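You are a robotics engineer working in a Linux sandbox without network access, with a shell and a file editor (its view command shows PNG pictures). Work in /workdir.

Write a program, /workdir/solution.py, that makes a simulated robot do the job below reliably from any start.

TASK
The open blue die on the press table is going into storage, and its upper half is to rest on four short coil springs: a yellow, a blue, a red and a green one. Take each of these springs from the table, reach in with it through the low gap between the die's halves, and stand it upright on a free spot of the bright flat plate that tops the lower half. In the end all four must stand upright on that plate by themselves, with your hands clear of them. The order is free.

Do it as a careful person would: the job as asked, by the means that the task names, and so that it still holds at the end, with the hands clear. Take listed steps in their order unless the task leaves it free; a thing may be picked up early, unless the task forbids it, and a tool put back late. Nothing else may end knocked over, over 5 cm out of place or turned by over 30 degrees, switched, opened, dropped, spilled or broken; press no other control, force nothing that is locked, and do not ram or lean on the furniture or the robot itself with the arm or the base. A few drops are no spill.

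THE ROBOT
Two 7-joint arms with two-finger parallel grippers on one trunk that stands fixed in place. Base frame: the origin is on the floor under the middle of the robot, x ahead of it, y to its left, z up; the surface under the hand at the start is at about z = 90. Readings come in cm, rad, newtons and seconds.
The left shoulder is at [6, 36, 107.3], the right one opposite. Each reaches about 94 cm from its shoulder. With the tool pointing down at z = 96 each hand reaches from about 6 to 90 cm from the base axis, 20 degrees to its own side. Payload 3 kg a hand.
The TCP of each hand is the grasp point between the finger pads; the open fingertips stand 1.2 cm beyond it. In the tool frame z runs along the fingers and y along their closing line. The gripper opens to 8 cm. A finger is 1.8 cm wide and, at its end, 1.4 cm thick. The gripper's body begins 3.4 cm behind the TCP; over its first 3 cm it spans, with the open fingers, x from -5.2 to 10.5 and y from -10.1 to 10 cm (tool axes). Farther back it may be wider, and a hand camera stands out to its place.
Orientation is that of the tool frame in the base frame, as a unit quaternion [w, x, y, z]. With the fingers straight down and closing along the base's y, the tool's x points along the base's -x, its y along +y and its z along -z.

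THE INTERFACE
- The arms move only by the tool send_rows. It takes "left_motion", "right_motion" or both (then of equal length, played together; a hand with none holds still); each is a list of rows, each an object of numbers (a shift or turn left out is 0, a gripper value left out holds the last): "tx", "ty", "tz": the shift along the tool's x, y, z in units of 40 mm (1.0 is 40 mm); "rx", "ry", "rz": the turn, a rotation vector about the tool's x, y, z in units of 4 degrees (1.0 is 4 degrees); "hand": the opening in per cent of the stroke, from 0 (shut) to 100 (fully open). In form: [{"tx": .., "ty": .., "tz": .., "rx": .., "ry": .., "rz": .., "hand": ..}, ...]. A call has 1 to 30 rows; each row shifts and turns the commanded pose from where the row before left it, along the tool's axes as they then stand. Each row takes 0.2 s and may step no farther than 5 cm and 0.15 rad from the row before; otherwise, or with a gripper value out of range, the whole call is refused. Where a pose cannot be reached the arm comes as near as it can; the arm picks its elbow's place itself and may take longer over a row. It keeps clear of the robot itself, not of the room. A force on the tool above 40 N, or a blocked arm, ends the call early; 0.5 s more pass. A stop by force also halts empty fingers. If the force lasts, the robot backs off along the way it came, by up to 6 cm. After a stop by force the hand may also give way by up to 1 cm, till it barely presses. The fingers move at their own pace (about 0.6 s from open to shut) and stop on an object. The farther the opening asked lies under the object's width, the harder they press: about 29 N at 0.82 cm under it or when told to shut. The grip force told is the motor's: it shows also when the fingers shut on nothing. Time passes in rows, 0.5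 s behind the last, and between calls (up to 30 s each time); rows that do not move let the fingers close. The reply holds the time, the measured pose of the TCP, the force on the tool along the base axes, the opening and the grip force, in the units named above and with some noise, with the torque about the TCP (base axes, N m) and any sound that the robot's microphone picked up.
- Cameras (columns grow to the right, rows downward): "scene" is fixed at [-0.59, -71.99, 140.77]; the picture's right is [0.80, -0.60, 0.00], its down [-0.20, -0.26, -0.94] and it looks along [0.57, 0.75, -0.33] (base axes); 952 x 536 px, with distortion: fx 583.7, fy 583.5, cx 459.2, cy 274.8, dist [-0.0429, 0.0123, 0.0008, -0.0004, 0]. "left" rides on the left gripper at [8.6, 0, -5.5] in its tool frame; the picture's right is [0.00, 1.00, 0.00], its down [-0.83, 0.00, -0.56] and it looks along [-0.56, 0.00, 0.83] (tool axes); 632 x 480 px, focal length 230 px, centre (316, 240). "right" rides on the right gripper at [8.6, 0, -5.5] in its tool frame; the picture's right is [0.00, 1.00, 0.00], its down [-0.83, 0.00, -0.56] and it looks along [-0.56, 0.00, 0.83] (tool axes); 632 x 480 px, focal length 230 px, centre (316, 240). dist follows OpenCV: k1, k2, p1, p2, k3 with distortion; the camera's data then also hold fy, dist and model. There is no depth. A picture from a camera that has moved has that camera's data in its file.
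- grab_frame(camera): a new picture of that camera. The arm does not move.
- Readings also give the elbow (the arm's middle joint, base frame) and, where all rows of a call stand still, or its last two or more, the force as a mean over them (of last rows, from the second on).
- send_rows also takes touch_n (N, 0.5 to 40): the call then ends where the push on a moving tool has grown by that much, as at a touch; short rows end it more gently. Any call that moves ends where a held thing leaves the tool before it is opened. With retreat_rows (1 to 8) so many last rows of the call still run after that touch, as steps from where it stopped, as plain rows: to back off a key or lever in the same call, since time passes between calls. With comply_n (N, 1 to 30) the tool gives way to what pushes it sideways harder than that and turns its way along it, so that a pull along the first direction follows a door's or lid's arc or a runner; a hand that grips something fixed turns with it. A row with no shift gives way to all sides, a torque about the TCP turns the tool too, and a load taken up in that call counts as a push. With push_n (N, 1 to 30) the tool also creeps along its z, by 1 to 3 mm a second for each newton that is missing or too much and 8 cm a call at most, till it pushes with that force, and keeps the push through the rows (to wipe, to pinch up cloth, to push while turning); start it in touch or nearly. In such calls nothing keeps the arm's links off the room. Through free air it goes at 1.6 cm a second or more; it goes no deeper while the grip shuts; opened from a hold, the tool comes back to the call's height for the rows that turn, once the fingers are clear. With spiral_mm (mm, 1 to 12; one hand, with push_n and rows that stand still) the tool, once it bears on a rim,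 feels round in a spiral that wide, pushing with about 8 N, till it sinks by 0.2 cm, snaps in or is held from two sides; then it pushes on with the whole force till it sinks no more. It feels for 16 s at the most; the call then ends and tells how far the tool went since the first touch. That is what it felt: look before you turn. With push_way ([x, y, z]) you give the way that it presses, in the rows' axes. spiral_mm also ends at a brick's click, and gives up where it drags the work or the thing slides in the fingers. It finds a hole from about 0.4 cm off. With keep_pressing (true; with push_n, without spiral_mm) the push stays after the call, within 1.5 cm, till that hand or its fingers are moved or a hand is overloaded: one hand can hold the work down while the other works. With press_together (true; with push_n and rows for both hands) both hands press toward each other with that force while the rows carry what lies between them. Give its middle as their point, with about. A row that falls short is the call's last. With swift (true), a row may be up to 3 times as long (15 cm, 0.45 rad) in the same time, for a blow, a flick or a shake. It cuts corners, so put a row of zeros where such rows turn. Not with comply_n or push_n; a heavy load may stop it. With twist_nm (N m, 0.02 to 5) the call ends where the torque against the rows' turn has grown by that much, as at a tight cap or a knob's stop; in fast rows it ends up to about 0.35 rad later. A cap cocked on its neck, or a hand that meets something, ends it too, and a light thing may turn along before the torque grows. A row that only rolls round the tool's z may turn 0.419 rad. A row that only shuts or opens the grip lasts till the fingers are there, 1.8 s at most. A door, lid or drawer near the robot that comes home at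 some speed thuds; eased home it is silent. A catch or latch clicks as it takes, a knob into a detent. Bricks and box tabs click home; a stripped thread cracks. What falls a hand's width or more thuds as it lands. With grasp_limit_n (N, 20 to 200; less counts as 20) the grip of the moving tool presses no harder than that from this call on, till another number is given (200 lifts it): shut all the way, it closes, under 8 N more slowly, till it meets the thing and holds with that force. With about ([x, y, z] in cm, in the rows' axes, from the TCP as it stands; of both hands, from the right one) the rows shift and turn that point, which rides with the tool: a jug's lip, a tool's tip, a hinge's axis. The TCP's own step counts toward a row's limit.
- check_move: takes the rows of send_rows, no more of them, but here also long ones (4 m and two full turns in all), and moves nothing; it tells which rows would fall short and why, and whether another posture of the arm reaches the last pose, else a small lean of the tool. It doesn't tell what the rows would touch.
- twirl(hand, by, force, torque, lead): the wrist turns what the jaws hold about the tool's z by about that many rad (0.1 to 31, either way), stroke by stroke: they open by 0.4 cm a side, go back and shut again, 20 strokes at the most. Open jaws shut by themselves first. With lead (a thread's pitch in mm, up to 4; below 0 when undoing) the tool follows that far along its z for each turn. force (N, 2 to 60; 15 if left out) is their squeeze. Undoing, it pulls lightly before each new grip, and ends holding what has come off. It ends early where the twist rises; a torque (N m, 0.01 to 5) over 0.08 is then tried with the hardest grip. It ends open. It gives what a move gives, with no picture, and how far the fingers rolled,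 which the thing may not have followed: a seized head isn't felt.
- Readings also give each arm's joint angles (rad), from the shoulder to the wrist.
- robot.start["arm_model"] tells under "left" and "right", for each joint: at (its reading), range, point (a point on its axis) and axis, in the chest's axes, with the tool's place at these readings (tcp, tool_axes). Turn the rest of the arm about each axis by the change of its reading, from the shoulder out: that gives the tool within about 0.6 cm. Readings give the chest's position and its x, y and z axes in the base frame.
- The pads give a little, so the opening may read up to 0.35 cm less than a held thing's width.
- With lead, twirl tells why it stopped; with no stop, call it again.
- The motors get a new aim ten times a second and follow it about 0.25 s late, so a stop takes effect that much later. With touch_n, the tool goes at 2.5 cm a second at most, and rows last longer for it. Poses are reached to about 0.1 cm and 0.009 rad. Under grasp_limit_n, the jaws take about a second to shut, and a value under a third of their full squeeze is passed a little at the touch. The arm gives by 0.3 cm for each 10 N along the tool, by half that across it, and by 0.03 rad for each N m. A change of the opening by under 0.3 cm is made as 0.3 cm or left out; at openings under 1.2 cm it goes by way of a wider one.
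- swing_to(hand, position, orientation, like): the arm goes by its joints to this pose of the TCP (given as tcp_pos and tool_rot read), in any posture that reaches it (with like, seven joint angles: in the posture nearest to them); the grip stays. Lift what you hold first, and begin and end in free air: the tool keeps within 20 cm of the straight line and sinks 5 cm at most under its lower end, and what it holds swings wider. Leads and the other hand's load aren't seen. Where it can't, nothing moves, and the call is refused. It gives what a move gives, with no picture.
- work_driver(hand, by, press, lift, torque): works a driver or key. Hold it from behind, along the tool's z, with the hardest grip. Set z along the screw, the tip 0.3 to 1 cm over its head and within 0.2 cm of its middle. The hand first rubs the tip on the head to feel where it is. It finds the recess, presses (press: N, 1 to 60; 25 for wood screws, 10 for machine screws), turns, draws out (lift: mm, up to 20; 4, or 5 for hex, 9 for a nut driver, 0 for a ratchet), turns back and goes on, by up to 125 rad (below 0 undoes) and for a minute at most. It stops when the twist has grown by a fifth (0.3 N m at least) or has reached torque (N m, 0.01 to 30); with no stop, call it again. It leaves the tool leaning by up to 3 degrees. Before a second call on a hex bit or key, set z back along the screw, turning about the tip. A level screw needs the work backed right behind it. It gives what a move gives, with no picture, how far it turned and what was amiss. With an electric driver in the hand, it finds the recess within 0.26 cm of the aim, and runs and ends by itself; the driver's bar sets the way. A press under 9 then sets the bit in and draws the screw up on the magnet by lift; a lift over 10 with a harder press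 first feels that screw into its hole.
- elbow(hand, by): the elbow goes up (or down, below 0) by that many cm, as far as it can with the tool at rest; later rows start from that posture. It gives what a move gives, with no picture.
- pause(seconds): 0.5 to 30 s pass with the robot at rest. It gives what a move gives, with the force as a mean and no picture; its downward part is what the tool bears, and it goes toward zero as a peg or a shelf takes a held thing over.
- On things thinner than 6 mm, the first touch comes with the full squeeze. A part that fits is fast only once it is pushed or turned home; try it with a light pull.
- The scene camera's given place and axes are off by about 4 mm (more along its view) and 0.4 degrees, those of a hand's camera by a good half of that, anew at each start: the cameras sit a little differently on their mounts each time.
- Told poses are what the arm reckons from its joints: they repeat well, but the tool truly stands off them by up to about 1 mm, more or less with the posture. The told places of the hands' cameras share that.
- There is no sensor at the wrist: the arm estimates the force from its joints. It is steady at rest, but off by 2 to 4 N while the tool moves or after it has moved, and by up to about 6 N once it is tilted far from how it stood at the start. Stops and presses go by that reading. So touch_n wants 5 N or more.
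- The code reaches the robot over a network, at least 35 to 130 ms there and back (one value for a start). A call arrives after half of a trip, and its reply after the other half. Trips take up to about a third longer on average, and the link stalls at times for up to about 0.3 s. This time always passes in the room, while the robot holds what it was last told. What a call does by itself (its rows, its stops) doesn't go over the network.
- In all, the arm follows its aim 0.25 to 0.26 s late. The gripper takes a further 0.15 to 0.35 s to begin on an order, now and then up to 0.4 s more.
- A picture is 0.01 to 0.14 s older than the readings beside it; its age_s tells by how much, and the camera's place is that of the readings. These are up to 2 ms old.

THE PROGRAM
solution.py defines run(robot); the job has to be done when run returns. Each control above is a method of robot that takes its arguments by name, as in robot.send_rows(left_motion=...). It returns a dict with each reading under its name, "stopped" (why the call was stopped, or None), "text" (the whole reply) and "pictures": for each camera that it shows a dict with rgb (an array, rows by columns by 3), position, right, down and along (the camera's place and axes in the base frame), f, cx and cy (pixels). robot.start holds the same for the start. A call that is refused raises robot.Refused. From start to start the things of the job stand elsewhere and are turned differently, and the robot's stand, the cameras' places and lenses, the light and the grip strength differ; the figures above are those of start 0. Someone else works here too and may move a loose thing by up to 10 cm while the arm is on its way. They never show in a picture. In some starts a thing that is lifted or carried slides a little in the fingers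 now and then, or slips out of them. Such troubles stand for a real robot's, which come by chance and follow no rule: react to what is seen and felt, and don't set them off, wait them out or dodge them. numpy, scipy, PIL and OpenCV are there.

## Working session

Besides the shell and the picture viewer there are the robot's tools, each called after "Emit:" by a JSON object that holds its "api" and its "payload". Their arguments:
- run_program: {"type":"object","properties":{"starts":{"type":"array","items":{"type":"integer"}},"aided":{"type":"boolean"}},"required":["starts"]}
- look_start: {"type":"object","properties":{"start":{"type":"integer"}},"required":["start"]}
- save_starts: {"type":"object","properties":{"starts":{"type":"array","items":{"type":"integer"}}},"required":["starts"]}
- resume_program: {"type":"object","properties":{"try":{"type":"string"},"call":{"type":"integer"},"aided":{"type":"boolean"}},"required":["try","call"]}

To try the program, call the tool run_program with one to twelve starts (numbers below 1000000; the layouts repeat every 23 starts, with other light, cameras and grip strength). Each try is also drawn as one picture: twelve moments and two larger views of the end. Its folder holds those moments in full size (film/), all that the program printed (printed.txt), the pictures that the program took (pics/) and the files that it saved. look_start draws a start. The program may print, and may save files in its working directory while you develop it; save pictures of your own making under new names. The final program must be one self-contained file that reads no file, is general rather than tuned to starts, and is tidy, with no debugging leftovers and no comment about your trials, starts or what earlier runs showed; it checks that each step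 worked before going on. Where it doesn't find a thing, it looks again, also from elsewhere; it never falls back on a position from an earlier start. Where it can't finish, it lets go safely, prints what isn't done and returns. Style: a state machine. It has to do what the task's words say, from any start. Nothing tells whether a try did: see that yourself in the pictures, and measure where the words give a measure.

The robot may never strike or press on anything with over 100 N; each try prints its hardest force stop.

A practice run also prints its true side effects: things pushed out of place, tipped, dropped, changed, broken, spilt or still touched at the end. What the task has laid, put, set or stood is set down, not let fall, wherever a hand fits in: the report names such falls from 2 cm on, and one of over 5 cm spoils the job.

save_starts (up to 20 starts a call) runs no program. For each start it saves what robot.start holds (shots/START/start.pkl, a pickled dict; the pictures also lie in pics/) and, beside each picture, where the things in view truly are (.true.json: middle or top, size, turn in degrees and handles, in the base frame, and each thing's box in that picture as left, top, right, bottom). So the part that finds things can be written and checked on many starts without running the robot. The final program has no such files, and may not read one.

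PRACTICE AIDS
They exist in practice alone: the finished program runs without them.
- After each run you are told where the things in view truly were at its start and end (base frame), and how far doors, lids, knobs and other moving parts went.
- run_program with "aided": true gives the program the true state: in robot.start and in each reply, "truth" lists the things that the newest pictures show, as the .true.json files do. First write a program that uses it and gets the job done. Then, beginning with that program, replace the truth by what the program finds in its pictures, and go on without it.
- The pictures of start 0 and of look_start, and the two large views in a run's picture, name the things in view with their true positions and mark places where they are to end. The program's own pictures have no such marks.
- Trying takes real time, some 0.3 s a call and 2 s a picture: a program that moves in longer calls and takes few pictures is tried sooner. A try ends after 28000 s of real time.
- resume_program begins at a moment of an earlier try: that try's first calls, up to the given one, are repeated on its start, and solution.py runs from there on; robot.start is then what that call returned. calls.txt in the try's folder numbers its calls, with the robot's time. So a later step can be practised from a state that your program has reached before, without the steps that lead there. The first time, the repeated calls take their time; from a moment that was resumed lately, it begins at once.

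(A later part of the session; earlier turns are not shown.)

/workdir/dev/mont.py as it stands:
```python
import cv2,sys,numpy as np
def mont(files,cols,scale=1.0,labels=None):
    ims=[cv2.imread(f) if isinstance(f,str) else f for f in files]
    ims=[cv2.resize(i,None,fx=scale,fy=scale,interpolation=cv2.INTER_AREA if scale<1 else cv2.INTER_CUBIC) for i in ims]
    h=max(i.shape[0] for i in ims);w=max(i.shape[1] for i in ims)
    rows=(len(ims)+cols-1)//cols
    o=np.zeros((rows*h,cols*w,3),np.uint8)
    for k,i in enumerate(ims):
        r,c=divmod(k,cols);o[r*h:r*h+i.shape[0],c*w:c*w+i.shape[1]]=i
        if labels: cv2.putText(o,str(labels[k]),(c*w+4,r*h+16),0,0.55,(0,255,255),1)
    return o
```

View /workdir/dev/a.png

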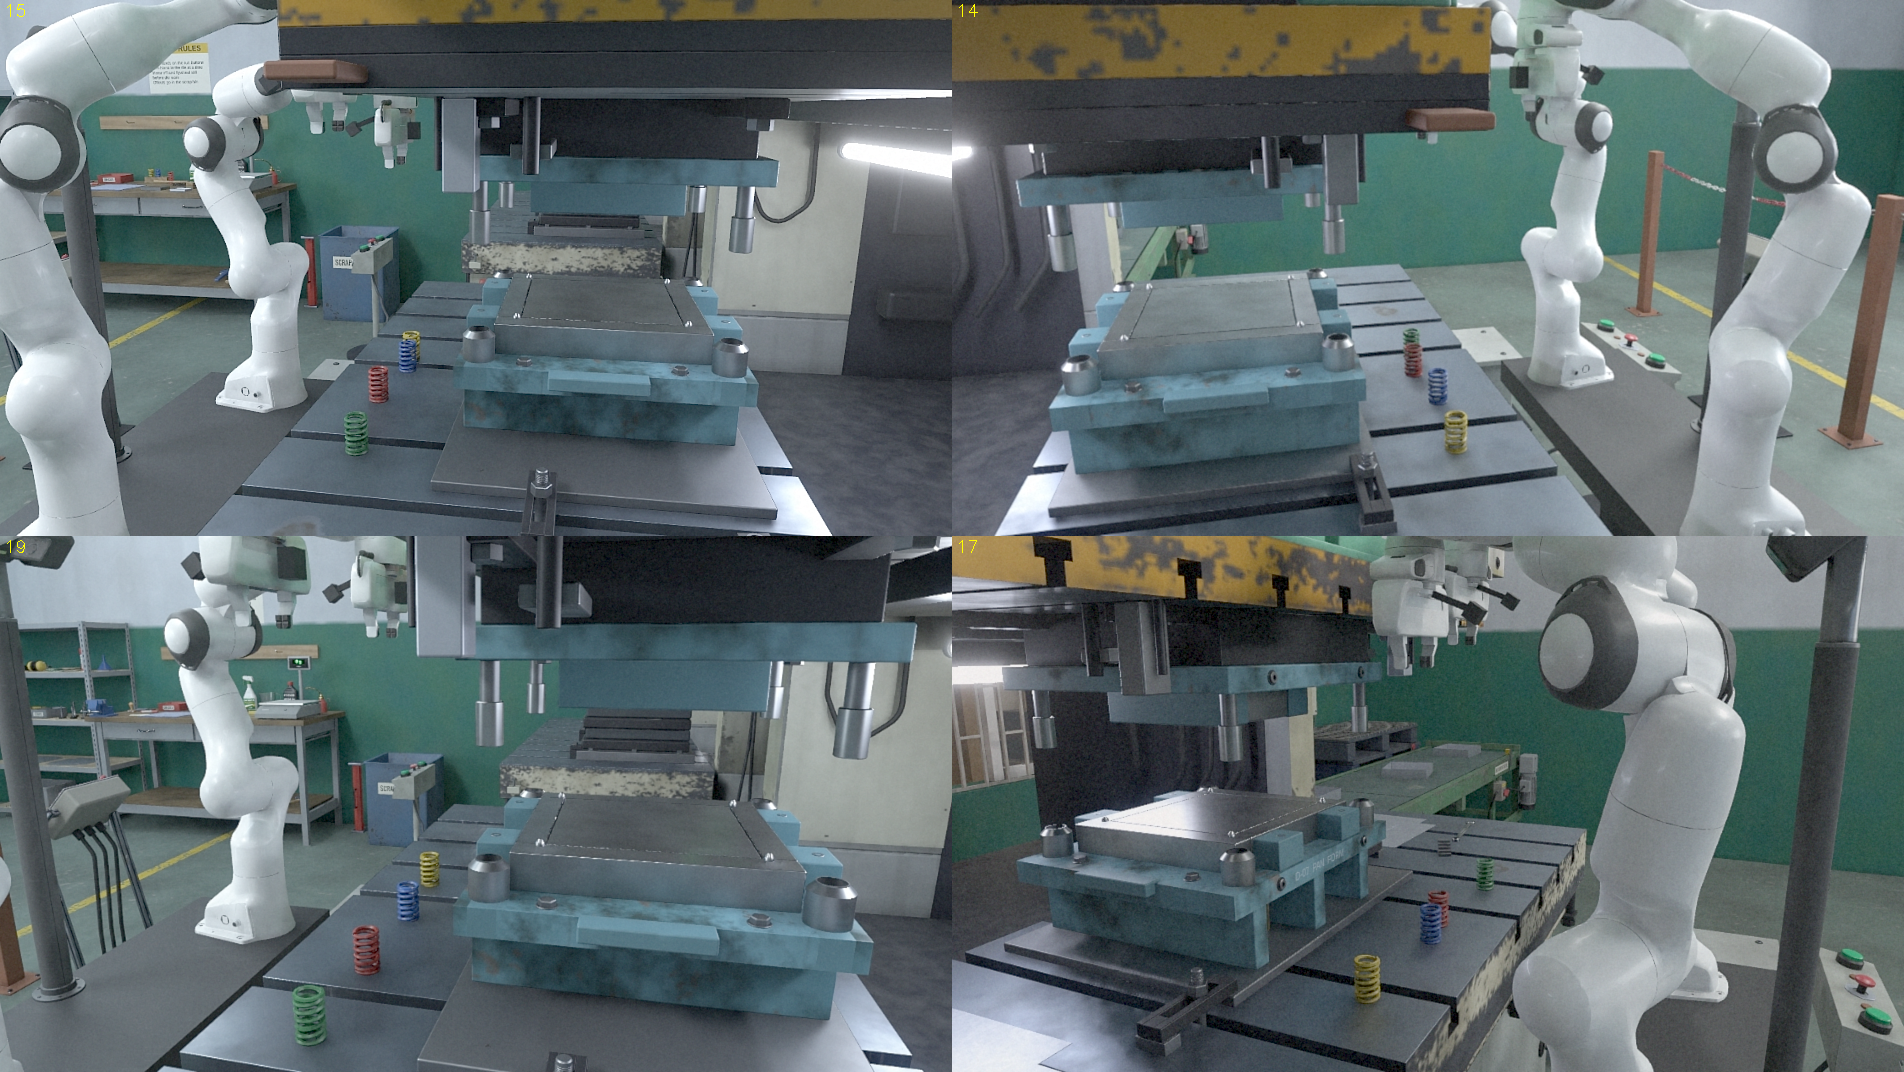

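View /workdir/dev/b.png

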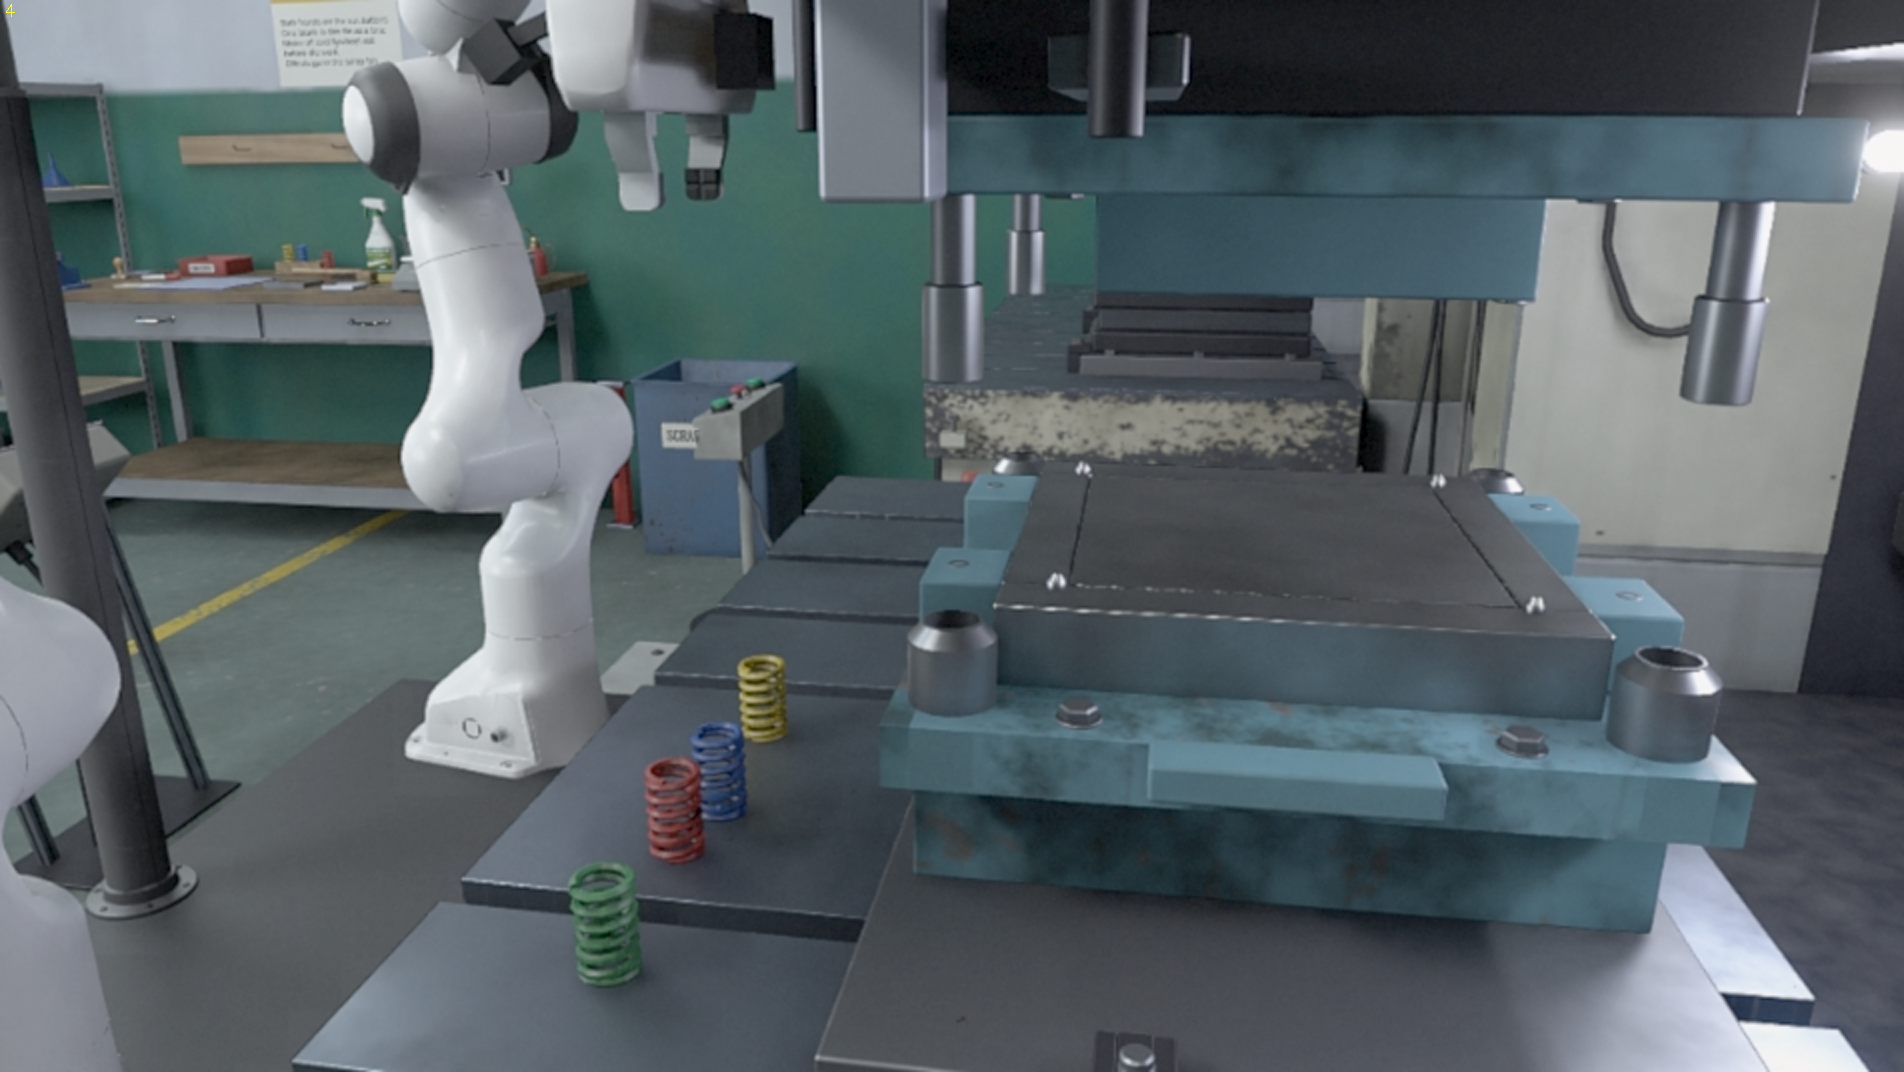

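```bash
cd /workdir; cat > dev/geo.py <<'E'
import pickle,json,cv2,numpy as np
def load(s):
    d=pickle.load(open(f'/workdir/shots/{s}/start.pkl','rb'))
    th={}
    for c in ('scene','left','right'):
        for t in json.load(open(f'/workdir/shots/{s}/pics/000_{c}.true.json'))['things']:
            th[(t['name'],tuple(t.get('centre',t.get('top'))))]=t
    die=[t for t in th.values() if t['name']=='die nest'][0]
    spr=sorted([t['centre'] for t in th.values() if t['name']=='short die spring'],key=lambda c:-c[1])
    return d,np.array(die['top']),np.array(spr)
def proj(p,P):
    P=np.atleast_2d(P)-p['position']
    x=P@p['right'];y=P@p['down'];z=P@p['along']
    x=x/z;y=y/z
    if 'dist' in p:
        k1,k2,p1,p2,k3=p['dist'];r2=x*x+y*y;k=1+k1*r2+k2*r2*r2+k3*r2**3
        x,y=x*k+2*p1*x*y+p2*(r2+2*x*x),y*k+p1*(r2+2*y*y)+2*p2*x*y
    return np.c_[p['cx']+p['f']*x,p['cy']+p.get('fy',p['f'])*y]
def ray(p,uv):
    K=np.array([[p['f'],0,p['cx']],[0,p.get('fy',p['f']),p['cy']],[0,0,1]])
    n=cv2.undistortPoints(np.array(uv,float).reshape(-1,1,2),K,np.array(p.get('dist',np.zeros(5)),float)).reshape(-1,2)
    return n[:,:1]*p['right']+n[:,1:]*p['down']+p['along']
def onplane(p,uv,ax,val):
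    r=ray(p,uv);t=(val-p['position'][ax])/r[:,ax]
    return p['position']+r*t[:,None]
E
cat > /tmp/t.py <<'E'
import sys; sys.path.insert(0,'/workdir/dev')
from geo import *
from scipy.optimize import least_squares
def fit(name,obs):
    D={s:load(s) for s in set(o[0] for o in obs)}
    def f(q):
        r=[]
        for s,sx,sy,u,v in obs:
            d,c,_=D[s]
            r+=list(proj(d['pictures']['scene'],[c[0]+sx*q[0],c[1]+sy*q[1],q[2]])[0]-[u,v])
        return r
    r=least_squares(f,[15,15,120]);print(name,r.x.round(2),r.fun.round(1))
fit('punch',[(4,-1,-1,548.5,145),(4,1,-1,767.5,150),(19,-1,-1,560,170),(19,1,-1,768,175),(15,-1,-1,531,211),(15,1,-1,686,215),(14,-1,1,330,218),(14,1,1,170,226)])
fit('guide',[(4,-1,-1,476.5,188),(4,1,-1,858.5,200),(4,-1,1,512,146),(19,-1,-1,489,208),(19,1,-1,851,220),(19,-1,1,535,176),(15,-1,-1,480,241),(15,1,-1,741,250),(14,-1,1,381,252),(14,1,1,109,268),(17,-1,1,279,223),(17,-1,-1,407,195),(17,1,1,92,210)])
fit('plate',[(4,-1,-1,498.5,302),(4,1,-1,807.5,317),(4,1,1,735,238),(4,-1,1,519,232.5),(19,-1,-1,510,318),(19,1,-1,805,339),(14,-1,1,372,333),(14,1,1,145,351)])
fit('nestpin',[(4,-1,-1,528.5,290),(4,1,-1,768,302),(4,1,1,719,240),(4,-1,1,542,234),(19,-1,-1,540,307),(19,1,-1,769,321),(14,-1,1,348,324),(14,1,1,162,336)])
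fit('shoe bot',[(4,1,-1,929,101),(19,1,-1,912,125),(15,1,-1,776,187),(14,1,1,67,206)])
fit('shoe top',[(4,1,-1,934,60),(19,1,-1,917,87),(15,1,-1,779,160),(14,1,1,64,181)])
fit('bush top',[(4,-1,-1,476,310),(4,1,-1,835,329),(19,-1,-1,488,322),(19,1,-1,831,345),(14,-1,1,386,337),(14,1,1,127,358),(17,-1,1,286,314),(17,1,1,104,290),(17,-1,-1,412,265)])
E
python3 /tmp/t.py
```

```text
punch [ 11.92  15.37 129.11] [-0.4  2.4  1.2  2.8 -0.1 -0.9 -0.  -1.   0.9 -3.7 -0.3 -3.9  2.   1.9
  3.   0.6]
guide [ 19.51  21.17 124.96] [-2.5  2.5 -1.4  3.3 -0.5  1.2  0.3 -1.   0.2  0.3  1.3 -0.1 -0.3 -3.1
  1.4 -3.9  3.8 -0.4  4.8 -2.4 -1.7  0.   1.   0.   0.2  0.6]
plate [ 17.29  18.62 111.07] [-3.3  2.3 -2.   5.  -1.5  2.3  2.3 -1.  -0.6 -3.3  1.3 -3.1 -0.2 -0.8
  0.5 -2.7]
nestpin [ 14.    15.39 111.75] [-3.1  1.7 -0.2  2.8 -2.1  0.2 -2.2 -1.2 -1.1 -2.7  1.8 -1.1  1.9 -1.
  9.2 -0.7]
shoe bot [ 22.21  26.31 134.91] [ 1.   4.3  1.8  0.1  1.7 -4.6  5.8 -2.1]
shoe top [ 22.23  25.99 138.39] [ 2.1  4.6  1.2  0.   0.8 -3.5  5.6 -3.7]
bush top [ 19.57  20.56 110.81] [-2.5  0.9 -2.   3.   0.6 -2.1  1.4  0.2  1.3 -0.2 -0.1 -2.2 -0.8 -0.2
 -0.4 -0.  -4.1 -0.9]
```

Emit:
{"api": "save_starts", "payload": {"starts": [20,21,22,23,24,25,26,27,28,29,30,31,32,33,34,35,36,37,38,39]}}

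```text
shots/20: start.pkl, pics/000_scene.true.json, pics/000_right.true.json, pics/000_left.true.json
shots/21: start.pkl, pics/000_scene.true.json, pics/000_right.true.json, pics/000_left.true.json
shots/22: start.pkl, pics/000_scene.true.json, pics/000_right.true.json, pics/000_left.true.json
shots/23: start.pkl, pics/000_scene.true.json, pics/000_right.true.json, pics/000_left.true.json
shots/24: start.pkl, pics/000_scene.true.json, pics/000_right.true.json, pics/000_left.true.json
shots/25: start.pkl, pics/000_scene.true.json, pics/000_right.true.json, pics/000_left.true.json
shots/26: start.pkl, pics/000_scene.true.json, pics/000_right.true.json, pics/000_left.true.json
shots/27: start.pkl, pics/000_scene.true.json, pics/000_right.true.json, pics/000_left.true.json
shots/28: start.pkl, pics/000_scene.true.json, pics/000_right.true.json, pics/000_left.true.json
shots/29: start.pkl, pics/000_scene.true.json, pics/000_right.true.json, pics/000_left.true.json
shots/30: start.pkl, pics/000_scene.true.json, pics/000_right.true.json, pics/000_left.true.json
shots/31: start.pkl, pics/000_scene.true.json, pics/000_right.true.json, pics/000_left.true.json
shots/32: start.pkl, pics/000_scene.true.json, pics/000_right.true.json, pics/000_left.true.json
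shots/33: start.pkl, pics/000_scene.true.json, pics/000_right.true.json, pics/000_left.true.json
shots/34: start.pkl, pics/000_scene.true.json, pics/000_right.true.json, pics/000_left.true.json
shots/35: start.pkl, pics/000_scene.true.json, pics/000_right.true.json, pics/000_left.true.json
shots/36: start.pkl, pics/000_scene.true.json, pics/000_right.true.json, pics/000_left.true.json
shots/37: start.pkl, pics/000_scene.true.json, pics/000_right.true.json, pics/000_left.true.json
shots/38: start.pkl, pics/000_scene.true.json, pics/000_right.true.json, pics/000_left.true.json
shots/39: start.pkl, pics/000_scene.true.json, pics/000_right.true.json, pics/000_left.true.json
```

```bash
cd /workdir; cat > /tmp/t.py <<'E'
import sys; sys.path.insert(0,'/workdir/dev')
from geo import *
from mont import *
for s in range(40):
    d,c,sp=load(s)
    print(s,c,'|',' '.join(f'({p[0]:.1f},{p[1]:.1f})' for p in sp),'| dx',(sp[:,0]-c[0]).round(1), 'gap',(-np.diff(sp[:,1])).round(1), d['left_tcp_pos'],d['right_tcp_pos'])
def box(im,p,c,hx,hy,z0,z1,col,ox=0,oy=0):
    P=np.array([[c[0]+ox+a*hx,c[1]+oy+b*hy,z] for z in (z0,z1) for a,b in ((-1,-1),(1,-1),(1,1),(-1,1))])
    for i,j in [(0,1),(1,2),(2,3),(3,0),(4,5),(5,6),(6,7),(7,4),(0,4),(1,5),(2,6),(3,7)]:
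        L=np.linspace(P[i],P[j],20); L=L[((L-p['position'])@p['along']/np.linalg.norm(L-p['position'],axis=1))>0.6]
        if len(L)>1: cv2.polylines(im,[(proj(p,L)*16).astype(np.int32)],False,col,1,cv2.LINE_AA,4)
ims=[]
SS=(0,2,3,5,7,8,10,13)
for s in SS:
    d,c,sp=load(s);p=d['pictures']['scene']
    im=(255*(p['rgb'][...,::-1]/255.)**0.6).astype(np.uint8).copy()
    box(im,p,c,17.3,18.6,111,111,(0,255,0))
    box(im,p,c,12,15.4,129,135,(0,0,255))
    box(im,p,c,22.2,26,135,138.4,(0,255,255))
    for a in (-1,1):
        for b in (-1,1): box(im,p,c,0,0,125,135,(255,0,255),a*19.5,b*21)
    ims.append(im)
cv2.imwrite('dev/a.png',mont(ims,2,1,SS))
E
python3 /tmp/t.py
```

```text
0 [ 83.   3. 111.] | (43.9,21.8) (42.7,7.5) (44.3,-11.0) (44.3,-29.2) | dx [-39.1 -40.3 -38.7 -38.7] gap [14.3 18.5 18.2] [51.19, 14.7, 134.66] [38.55, -13.91, 141.42]
1 [ 83.  -2. 111.] | (43.0,17.8) (42.2,0.3) (43.0,-8.6) (41.5,-16.1) | dx [-40.  -40.8 -40.  -41.5] gap [17.5  8.9  7.5] [44.48, 19.47, 136.11] [43.04, -22.43, 134.62]
2 [ 78.   3. 111.] | (40.2,29.3) (39.1,12.0) (39.9,-10.0) (40.0,-25.4) | dx [-37.8 -38.9 -38.1 -38. ] gap [17.3 22.  15.4] [43.0, 22.45, 138.8] [32.25, -9.56, 142.92]
3 [ 78.  -2. 111.] | (38.3,25.5) (39.5,3.8) (38.2,-15.3) (37.8,-30.8) | dx [-39.7 -38.5 -39.8 -40.2] gap [21.7 19.1 15.5] [39.61, 10.77, 138.44] [43.58, -21.38, 139.94]
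4 [ 78.   3. 111.] | (39.0,8.4) (39.5,-4.9) (38.3,-11.1) (39.0,-25.1) | dx [-39.  -38.5 -39.7 -39. ] gap [13.3  6.2 14. ] [32.89, 6.79, 142.5] [44.1, -20.18, 135.41]
5 [ 88.  -2. 111.] | (47.0,28.2) (46.0,5.7) (46.5,-10.7) (45.3,-27.9) | dx [-41.  -42.  -41.5 -42.7] gap [22.5 16.4 17.2] [45.76, 16.26, 134.82] [36.92, -18.0, 143.33]
6 [ 83.   3. 111.] | (44.3,26.6) (45.3,13.7) (45.9,-3.9) (46.5,-26.1) | dx [-38.7 -37.7 -37.1 -36.5] gap [12.9 17.6 22.2] [42.96, 22.62, 138.58] [38.43, -14.33, 142.57]
7 [ 78.   8. 111.] | (36.1,34.2) (36.5,14.6) (36.9,-3.1) (38.0,-19.5) | dx [-41.9 -41.5 -41.1 -40. ] gap [19.6 17.7 16.4] [42.81, 22.82, 140.74] [40.27, -7.68, 134.87]
8 [ 78.  -2. 111.] | (39.4,26.0) (40.2,5.9) (39.8,-10.1) (38.8,-16.9) | dx [-38.6 -37.8 -38.2 -39.2] gap [20.1 16.   6.8] [42.81, 22.86, 138.88] [43.7, -21.01, 137.23]
9 [ 83.   8. 111.] | (44.8,30.4) (44.7,15.3) (44.2,0.2) (42.6,-7.4) | dx [-38.2 -38.3 -38.8 -40.4] gap [15.1 15.1  7.6] [35.88, 19.89, 145.1] [47.03, -12.07, 137.54]
10 [ 83.   8. 111.] | (41.9,35.1) (43.0,10.1) (42.6,-6.3) (41.5,-18.4) | dx [-41.1 -40.  -40.4 -41.5] gap [25.  16.4 12.1] [48.75, 25.0, 140.41] [40.34, -7.68, 137.68]
11 [ 83.   8. 111.] | (43.9,26.6) (43.0,11.9) (44.3,-5.7) (42.3,-21.8) | dx [-39.1 -40.  -38.7 -40.7] gap [14.7 17.6 16.1] [48.19, 24.93, 137.29] [46.8, -12.71, 137.02]
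12 [ 83.   3. 111.] | (43.4,22.3) (42.9,0.1) (42.2,-7.9) (41.9,-29.0) | dx [-39.6 -40.1 -40.8 -41.1] gap [22.2  8.  21.1] [37.79, 16.02, 144.02] [42.73, -22.99, 141.71]
13 [ 83.   3. 111.] | (45.0,22.0) (45.6,13.9) (43.7,6.7) (44.6,-8.1) | dx [-38.  -37.4 -39.3 -38.4] gap [ 8.1  7.2 14.8] [43.79, 20.88, 134.86] [47.74, -8.89, 135.02]
14 [ 88.  -2. 111.] | (49.7,21.9) (48.1,3.6) (49.9,-10.2) (48.3,-19.4) | dx [-38.3 -39.9 -38.1 -39.7] gap [18.3 13.8  9.2] [31.88, 10.37, 144.36] [45.0, -18.09, 139.13]
15 [ 83.   8. 111.] | (43.0,26.2) (43.6,20.0) (41.8,3.5) (44.0,-17.7) | dx [-40.  -39.4 -41.2 -39. ] gap [ 6.2 16.5 21.2] [39.66, 27.96, 134.41] [39.28, -11.91, 142.82]
16 [ 83.  -2. 111.] | (42.6,9.5) (45.1,-4.8) (43.6,-15.0) (42.9,-34.1) | dx [-40.4 -37.9 -39.4 -40.1] gap [14.3 10.2 19.1] [31.9, 10.45, 144.44] [44.88, -31.41, 139.32]
17 [ 83.   3. 111.] | (42.1,22.6) (41.5,-1.2) (43.0,-8.8) (41.3,-32.6) | dx [-40.9 -41.5 -40.  -41.7] gap [23.8  7.6 23.8] [39.84, 9.83, 139.21] [43.45, -21.68, 142.98]
18 [ 78.   3. 111.] | (38.3,23.3) (38.0,11.6) (37.5,-12.1) (37.6,-25.2) | dx [-39.7 -40.  -40.5 -40.4] gap [11.7 23.7 13.1] [43.24, 21.86, 142.16] [42.98, -22.52, 140.17]
19 [ 88.   8. 111.] | (47.8,30.5) (49.0,13.2) (49.1,-6.4) (49.0,-24.6) | dx [-40.2 -39.  -38.9 -39. ] gap [17.3 19.6 18.2] [41.18, 25.65, 139.28] [39.41, -11.47, 139.94]
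20 [ 78.   8. 111.] | (38.0,27.7) (38.4,12.1) (38.5,1.3) (39.6,-19.4) | dx [-40.  -39.6 -39.5 -38.4] gap [15.6 10.8 20.7] [41.8, 24.7, 144.11] [31.65, -11.3, 144.36]
21 [ 88.   8. 111.] | (46.0,38.2) (46.4,17.7) (46.9,8.4) (46.5,-5.6) | dx [-42.  -41.6 -41.1 -41.5] gap [20.5  9.3 14. ] [55.37, 41.48, 135.76] [40.89, -3.55, 138.15]
22 [ 83.   8. 111.] | (41.5,30.2) (41.1,19.6) (43.0,12.5) (42.3,-9.2) | dx [-41.5 -41.9 -40.  -40.7] gap [10.6  7.1 21.7] [42.43, 35.09, 143.27] [40.94, -3.12, 138.22]
23 [ 83.   3. 111.] | (43.9,21.8) (42.7,7.5) (44.3,-11.0) (44.3,-29.2) | dx [-39.1 -40.3 -38.7 -38.7] gap [14.3 18.5 18.2] [44.78, 18.8, 141.39] [42.85, -22.74, 142.68]
24 [ 83.  -2. 111.] | (43.0,17.8) (42.2,0.3) (43.0,-8.6) (41.5,-16.1) | dx [-40.  -40.8 -40.  -41.5] gap [17.5  8.9  7.5] [39.14, 12.35, 140.78] [42.01, -24.22, 134.82]
25 [ 78.   3. 111.] | (40.2,29.3) (39.1,12.0) (39.9,-10.0) (40.0,-25.4) | dx [-37.8 -38.9 -38.1 -38. ] gap [17.3 22.  15.4] [45.24, 17.51, 139.83] [38.69, -13.79, 141.4]
26 [ 78.  -2. 111.] | (38.3,25.5) (39.5,3.8) (38.2,-15.3) (37.8,-30.8) | dx [-39.7 -38.5 -39.8 -40.2] gap [21.7 19.1 15.5] [45.33, 17.23, 137.43] [42.83, -22.83, 137.82]
27 [ 78.   3. 111.] | (39.0,8.4) (39.5,-4.9) (38.3,-11.1) (39.0,-25.1) | dx [-39.  -38.5 -39.7 -39. ] gap [13.3  6.2 14. ] [32.13, 9.82, 143.53] [39.77, -27.76, 142.58]
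28 [ 88.  -2. 111.] | (47.0,28.2) (46.0,5.7) (46.5,-10.7) (45.3,-27.9) | dx [-41.  -42.  -41.5 -42.7] gap [22.5 16.4 17.2] [43.87, 20.67, 142.59] [50.01, -28.21, 134.85]
29 [ 83.   3. 111.] | (44.3,26.6) (45.3,13.7) (45.9,-3.9) (46.5,-26.1) | dx [-38.7 -37.7 -37.1 -36.5] gap [12.9 17.6 22.2] [44.11, 20.16, 141.29] [45.57, -16.66, 138.66]
30 [ 78.   8. 111.] | (36.1,34.2) (36.5,14.6) (36.9,-3.1) (38.0,-19.5) | dx [-41.9 -41.5 -41.1 -40. ] gap [19.6 17.7 16.4] [40.88, 26.14, 141.16] [46.32, -14.46, 134.84]
31 [ 78.  -2. 111.] | (39.4,26.0) (40.2,5.9) (39.8,-10.1) (38.8,-16.9) | dx [-38.6 -37.8 -38.2 -39.2] gap [20.1 16.   6.8] [44.18, 20.06, 138.95] [44.87, -18.41, 139.53]
32 [ 83.   8. 111.] | (44.8,30.4) (44.7,15.3) (44.2,0.2) (42.6,-7.4) | dx [-38.2 -38.3 -38.8 -40.4] gap [15.1 15.1  7.6] [48.85, 36.0, 134.7] [39.28, -12.01, 140.8]
33 [ 83.   8. 111.] | (41.9,35.1) (43.0,10.1) (42.6,-6.3) (41.5,-18.4) | dx [-41.1 -40.  -40.4 -41.5] gap [25.  16.4 12.1] [42.05, 24.17, 143.45] [31.48, -11.76, 144.47]
34 [ 83.   8. 111.] | (43.9,26.6) (43.0,11.9) (44.3,-5.7) (42.3,-21.8) | dx [-39.1 -40.  -38.7 -40.7] gap [14.7 17.6 16.1] [42.03, 24.25, 134.94] [37.7, -16.25, 143.93]
35 [ 83.   3. 111.] | (43.4,22.3) (42.9,0.1) (42.2,-7.9) (41.9,-29.0) | dx [-39.6 -40.1 -40.8 -41.1] gap [22.2  8.  21.1] [39.2, 12.08, 142.42] [48.04, -24.8, 135.69]
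36 [ 83.   3. 111.] | (45.0,22.0) (45.6,13.9) (43.7,6.7) (44.6,-8.1) | dx [-38.  -37.4 -39.3 -38.4] gap [ 8.1  7.2 14.8] [42.54, 23.31, 136.58] [46.18, -14.82, 138.38]
37 [ 88.  -2. 111.] | (49.7,21.9) (48.1,3.6) (49.9,-10.2) (48.3,-19.4) | dx [-38.3 -39.9 -38.1 -39.7] gap [18.3 13.8  9.2] [43.37, 21.74, 136.7] [46.26, -26.12, 134.71]
38 [ 83.   8. 111.] | (43.0,26.2) (43.6,20.0) (41.8,3.5) (44.0,-17.7) | dx [-40.  -39.4 -41.2 -39. ] gap [ 6.2 16.5 21.2] [38.55, 29.45, 143.51] [33.14, -5.59, 142.98]
39 [ 83.  -2. 111.] | (42.6,9.5) (45.1,-4.8) (43.6,-15.0) (42.9,-34.1) | dx [-40.4 -37.9 -39.4 -40.1] gap [14.3 10.2 19.1] [31.94, 10.34, 144.35] [47.4, -36.29, 138.43]
```

View /workdir/dev/a.png

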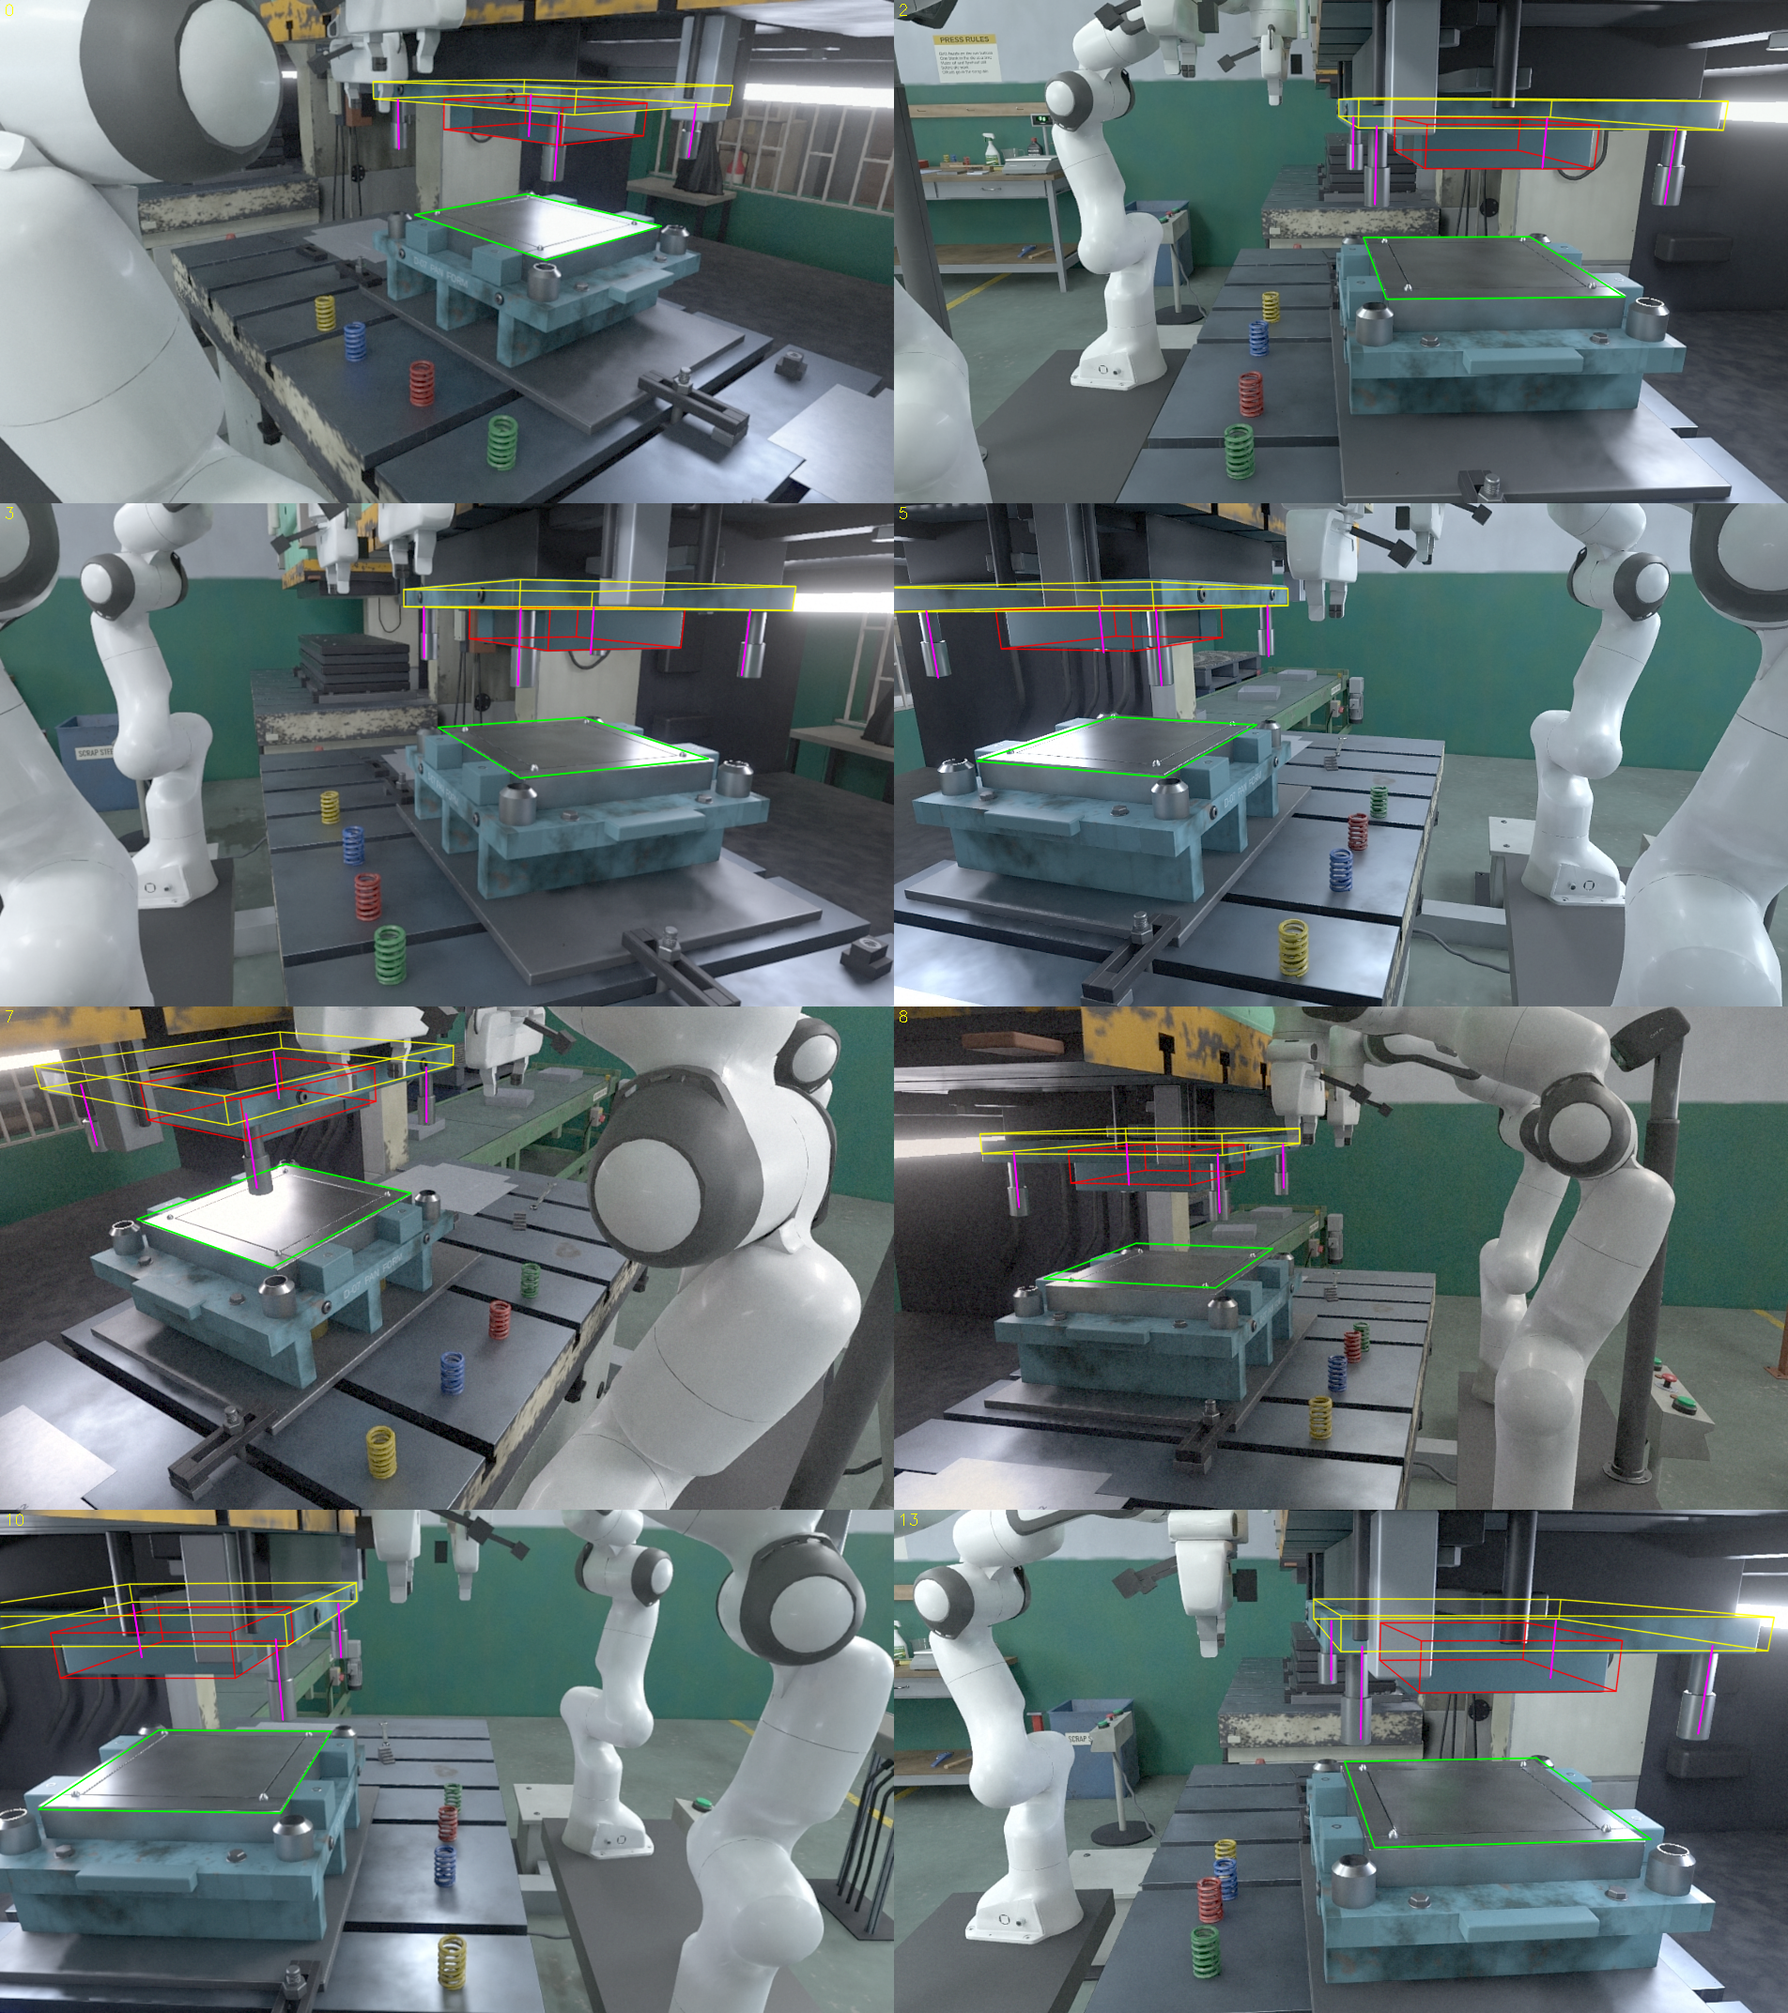

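```bash
cd /workdir; cat > dev/kin.py <<'E'
import numpy as np
from scipy.spatial.transform import Rotation as Rot
def mdh(a,d,al,th):
    ca,sa,c,s=np.cos(al),np.sin(al),np.cos(th),np.sin(th)
    return np.array([[c,-s,0,a],[s*ca,c*ca,-sa,-d*sa],[s*sa,c*sa,ca,d*ca],[0,0,0,1]])
DH=[(0,0,0),(0,0,-np.pi/2),(0,31.6,np.pi/2),(8.25,0,np.pi/2),(-8.25,38.4,-np.pi/2),(0,0,np.pi/2),(8.8,0,np.pi/2)]
def real(side,q):
    m=1 if side=='right' else -1
    return np.array([m*q[0],q[1],m*q[2],-q[3],m*q[4],np.pi-q[5],m*(q[6]+np.pi/4)])
def frames(side,q):
    m=1 if side=='right' else -1
    T=np.eye(4);T[:3,3]=[6,-36*m,107.3];F=[]
    for (a,d,al),th in zip(DH,real(side,q)):
        T=T@mdh(a,d,al,th);F.append(T)
    F.append(T@mdh(0,20.7,0,np.pi-m*np.pi/4))
    return F
def quat2R(q): return Rot.from_quat([q[1],q[2],q[3],q[0]]).as_matrix()
E
cat > /tmp/t.py <<'E'
import sys; sys.path.insert(0,'/workdir/dev')
from geo import *
from mont import *
from kin import *
for s in (0,1,5):
    d,c,sp=load(s)
    for side in ('left','right'):
        F=frames(side,d['arm_model'][side]['at'])
        print(F[-1][:3,3].round(2),d[side+'_tcp_pos'],F[3][:3,3].round(2),d[side+'_elbow'],np.abs(F[-1][:3,:3]-quat2R(d[side+'_tool_rot'])).max().round(4))
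# hand profile with a tool-frame grid
ims=[]
for s in range(40):
    d,c,sp=load(s);p=d['pictures']['scene']
    for side in ('left','right'):
        t=np.array(d[side+'_tcp_pos']);v=t-p['position'];u=proj(p,t)[0]
        if abs(v[0]/v[1])<0.15 and u[1]>90 and abs(v[1])<90:
            R=quat2R(d[side+'_tool_rot'])
            gx,gz=np.meshgrid(np.arange(-10,14,0.04),np.arange(-16,4,0.04))
            uv=proj(p,t+gx.reshape(-1,1)*R[:,0]+gz.reshape(-1,1)*R[:,2]).reshape(*gx.shape,2).astype(np.float32)
            im=(255*(p['rgb'][...,::-1]/255.)**0.6).astype(np.uint8)
            o=cv2.remap(im,uv[...,0],uv[...,1],cv2.INTER_CUBIC)
            for x in range(-10,14,2):
                for z in range(-16,4,2): cv2.circle(o,(int((x+10)*25),int((z+16)*25)),3 if x==0 or z==0 else 1,(0,0,255),-1)
            cv2.putText(o,f'{s} {side} {v.round()}',(5,490),0,.5,(0,255,255))
            ims.append(o)
print(len(ims))
cv2.imwrite('dev/a.png',mont(ims[:6],3))
E
python3 /tmp/t.py
```

```text
[ 51.19  14.72 134.65] [51.19, 14.7, 134.66] [ 10.64  33.58 139.54] [10.6, 33.6, 139.49] 0.0005
[ 38.56 -13.91 141.41] [38.55, -13.91, 141.42] [  3.62 -35.78 139.87] [3.6, -35.81, 139.91] 0.0008
[ 44.47  19.47 136.12] [44.48, 19.47, 136.11] [  3.23  35.43 139.84] [3.19, 35.39, 139.79] 0.001
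[ 43.02 -22.43 134.61] [43.04, -22.43, 134.62] [  0.37 -35.84 139.47] [0.4, -35.8, 139.51] 0.001
[ 45.76  16.27 134.81] [45.76, 16.26, 134.82] [  4.89  34.59 139.91] [4.89, 34.59, 139.93] 0.001
[ 36.91 -18.   143.32] [36.92, -18.0, 143.33] [  1.74 -36.25 139.68] [1.71, -36.18, 139.7] 0.0002
2
```

View /workdir/dev/a.png

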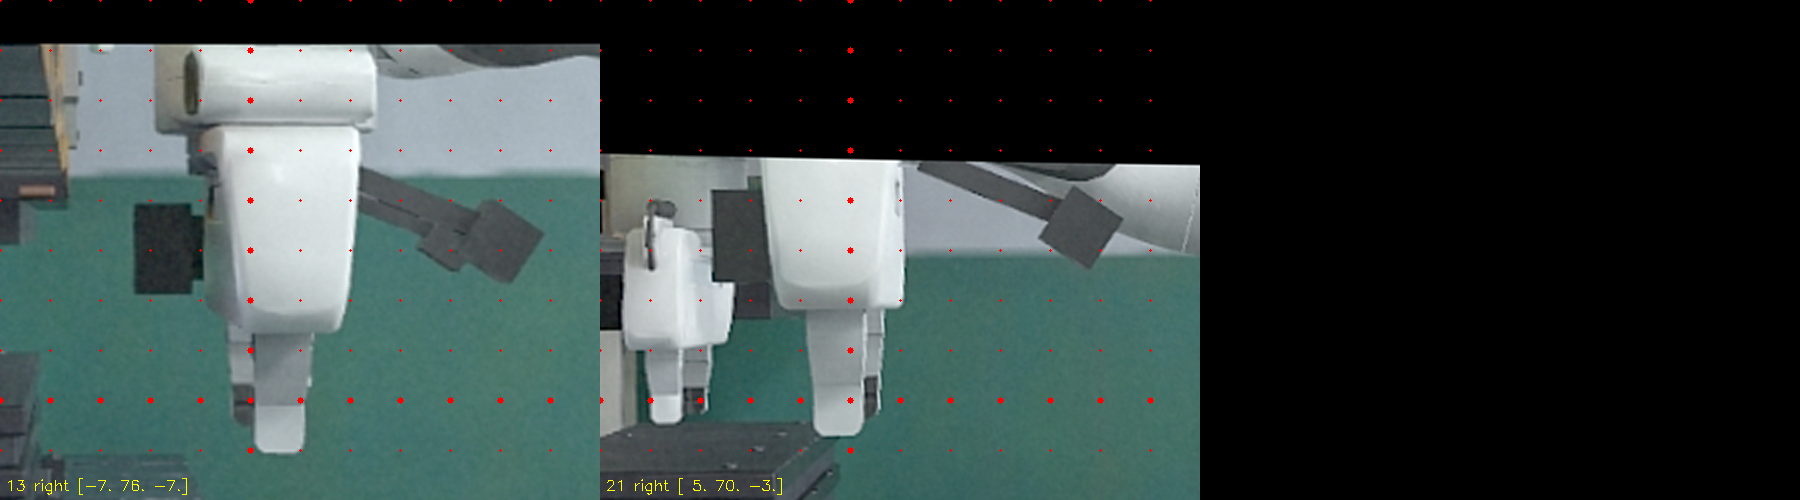

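```bash
cd /workdir; cat > /tmp/t.py <<'E'
import sys; sys.path.insert(0,'/workdir/dev')
from geo import *
from mont import *
from kin import *
def ortho(p,c,z,xr,yr,res):
    gy,gx=np.meshgrid(np.arange(yr[0],yr[1],res),np.arange(xr[0],xr[1],res))
    P=np.c_[gx.ravel()+c[0],gy.ravel()+c[1],np.full(gx.size,z)]
    uv=proj(p,P).reshape(*gx.shape,2).astype(np.float32)
    im=(255*(p['rgb'][...,::-1]/255.)**0.7).astype(np.uint8)
    o=cv2.remap(im,uv[...,0],uv[...,1],cv2.INTER_CUBIC)
    for x in range(-100,100,5):
        for y in range(-100,100,5):
            q=(int(round((y-yr[0])/res)),int(round((x-xr[0])/res)))
            cv2.circle(o,q,2 if x%10==0 and y%10==0 else 1,(0,0,255),-1)
            if y==0 and x%10==0: cv2.putText(o,str(x),q,0,.4,(0,255,255))
            if x==0 and y%10==0: cv2.putText(o,str(y),q,0,.4,(0,255,255))
    return o
ims=[]
for s,cam in ((2,'right'),(9,'left')):
    d,c,sp=load(s)
    ims.append(ortho(d['pictures'][cam],c,90,(-65,15),(-55,55),0.12))
for s,cam in ((2,'right'),(9,'left')):
    d,c,sp=load(s)
    ims.append(ortho(d['pictures'][cam],c,111,(-28,22),(-30,30),0.0655))
cv2.imwrite('dev/a.png',mont(ims,2))
d,c,sp=load(15);p=d['pictures']['scene']
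from scipy.optimize import least_squares
def fit(name,obs,q0):
    D={s:load(s) for s in set(o[0] for o in obs)}
    def f(q):
        r=[]
        for s,sx,sy,u,v in obs:
            d,c,_=D[s]
            r+=list(proj(d['pictures']['scene'],[c[0]+sx*q[0],c[1]+sy*q[1],q[2]])[0]-[u,v])
        return r
    r=least_squares(f,q0);print(name,r.x.round(2),r.fun.round(1))
fit('ram bottom near corner',[(15,-1,-1,282,87),(14,-1,1,1490-952,128)],[30,60,145])
E
python3 /tmp/t.py
```

```text
ram bottom near corner [ 26.57  75.1  146.72] [11.2 -6.  11.1  5.8]
```

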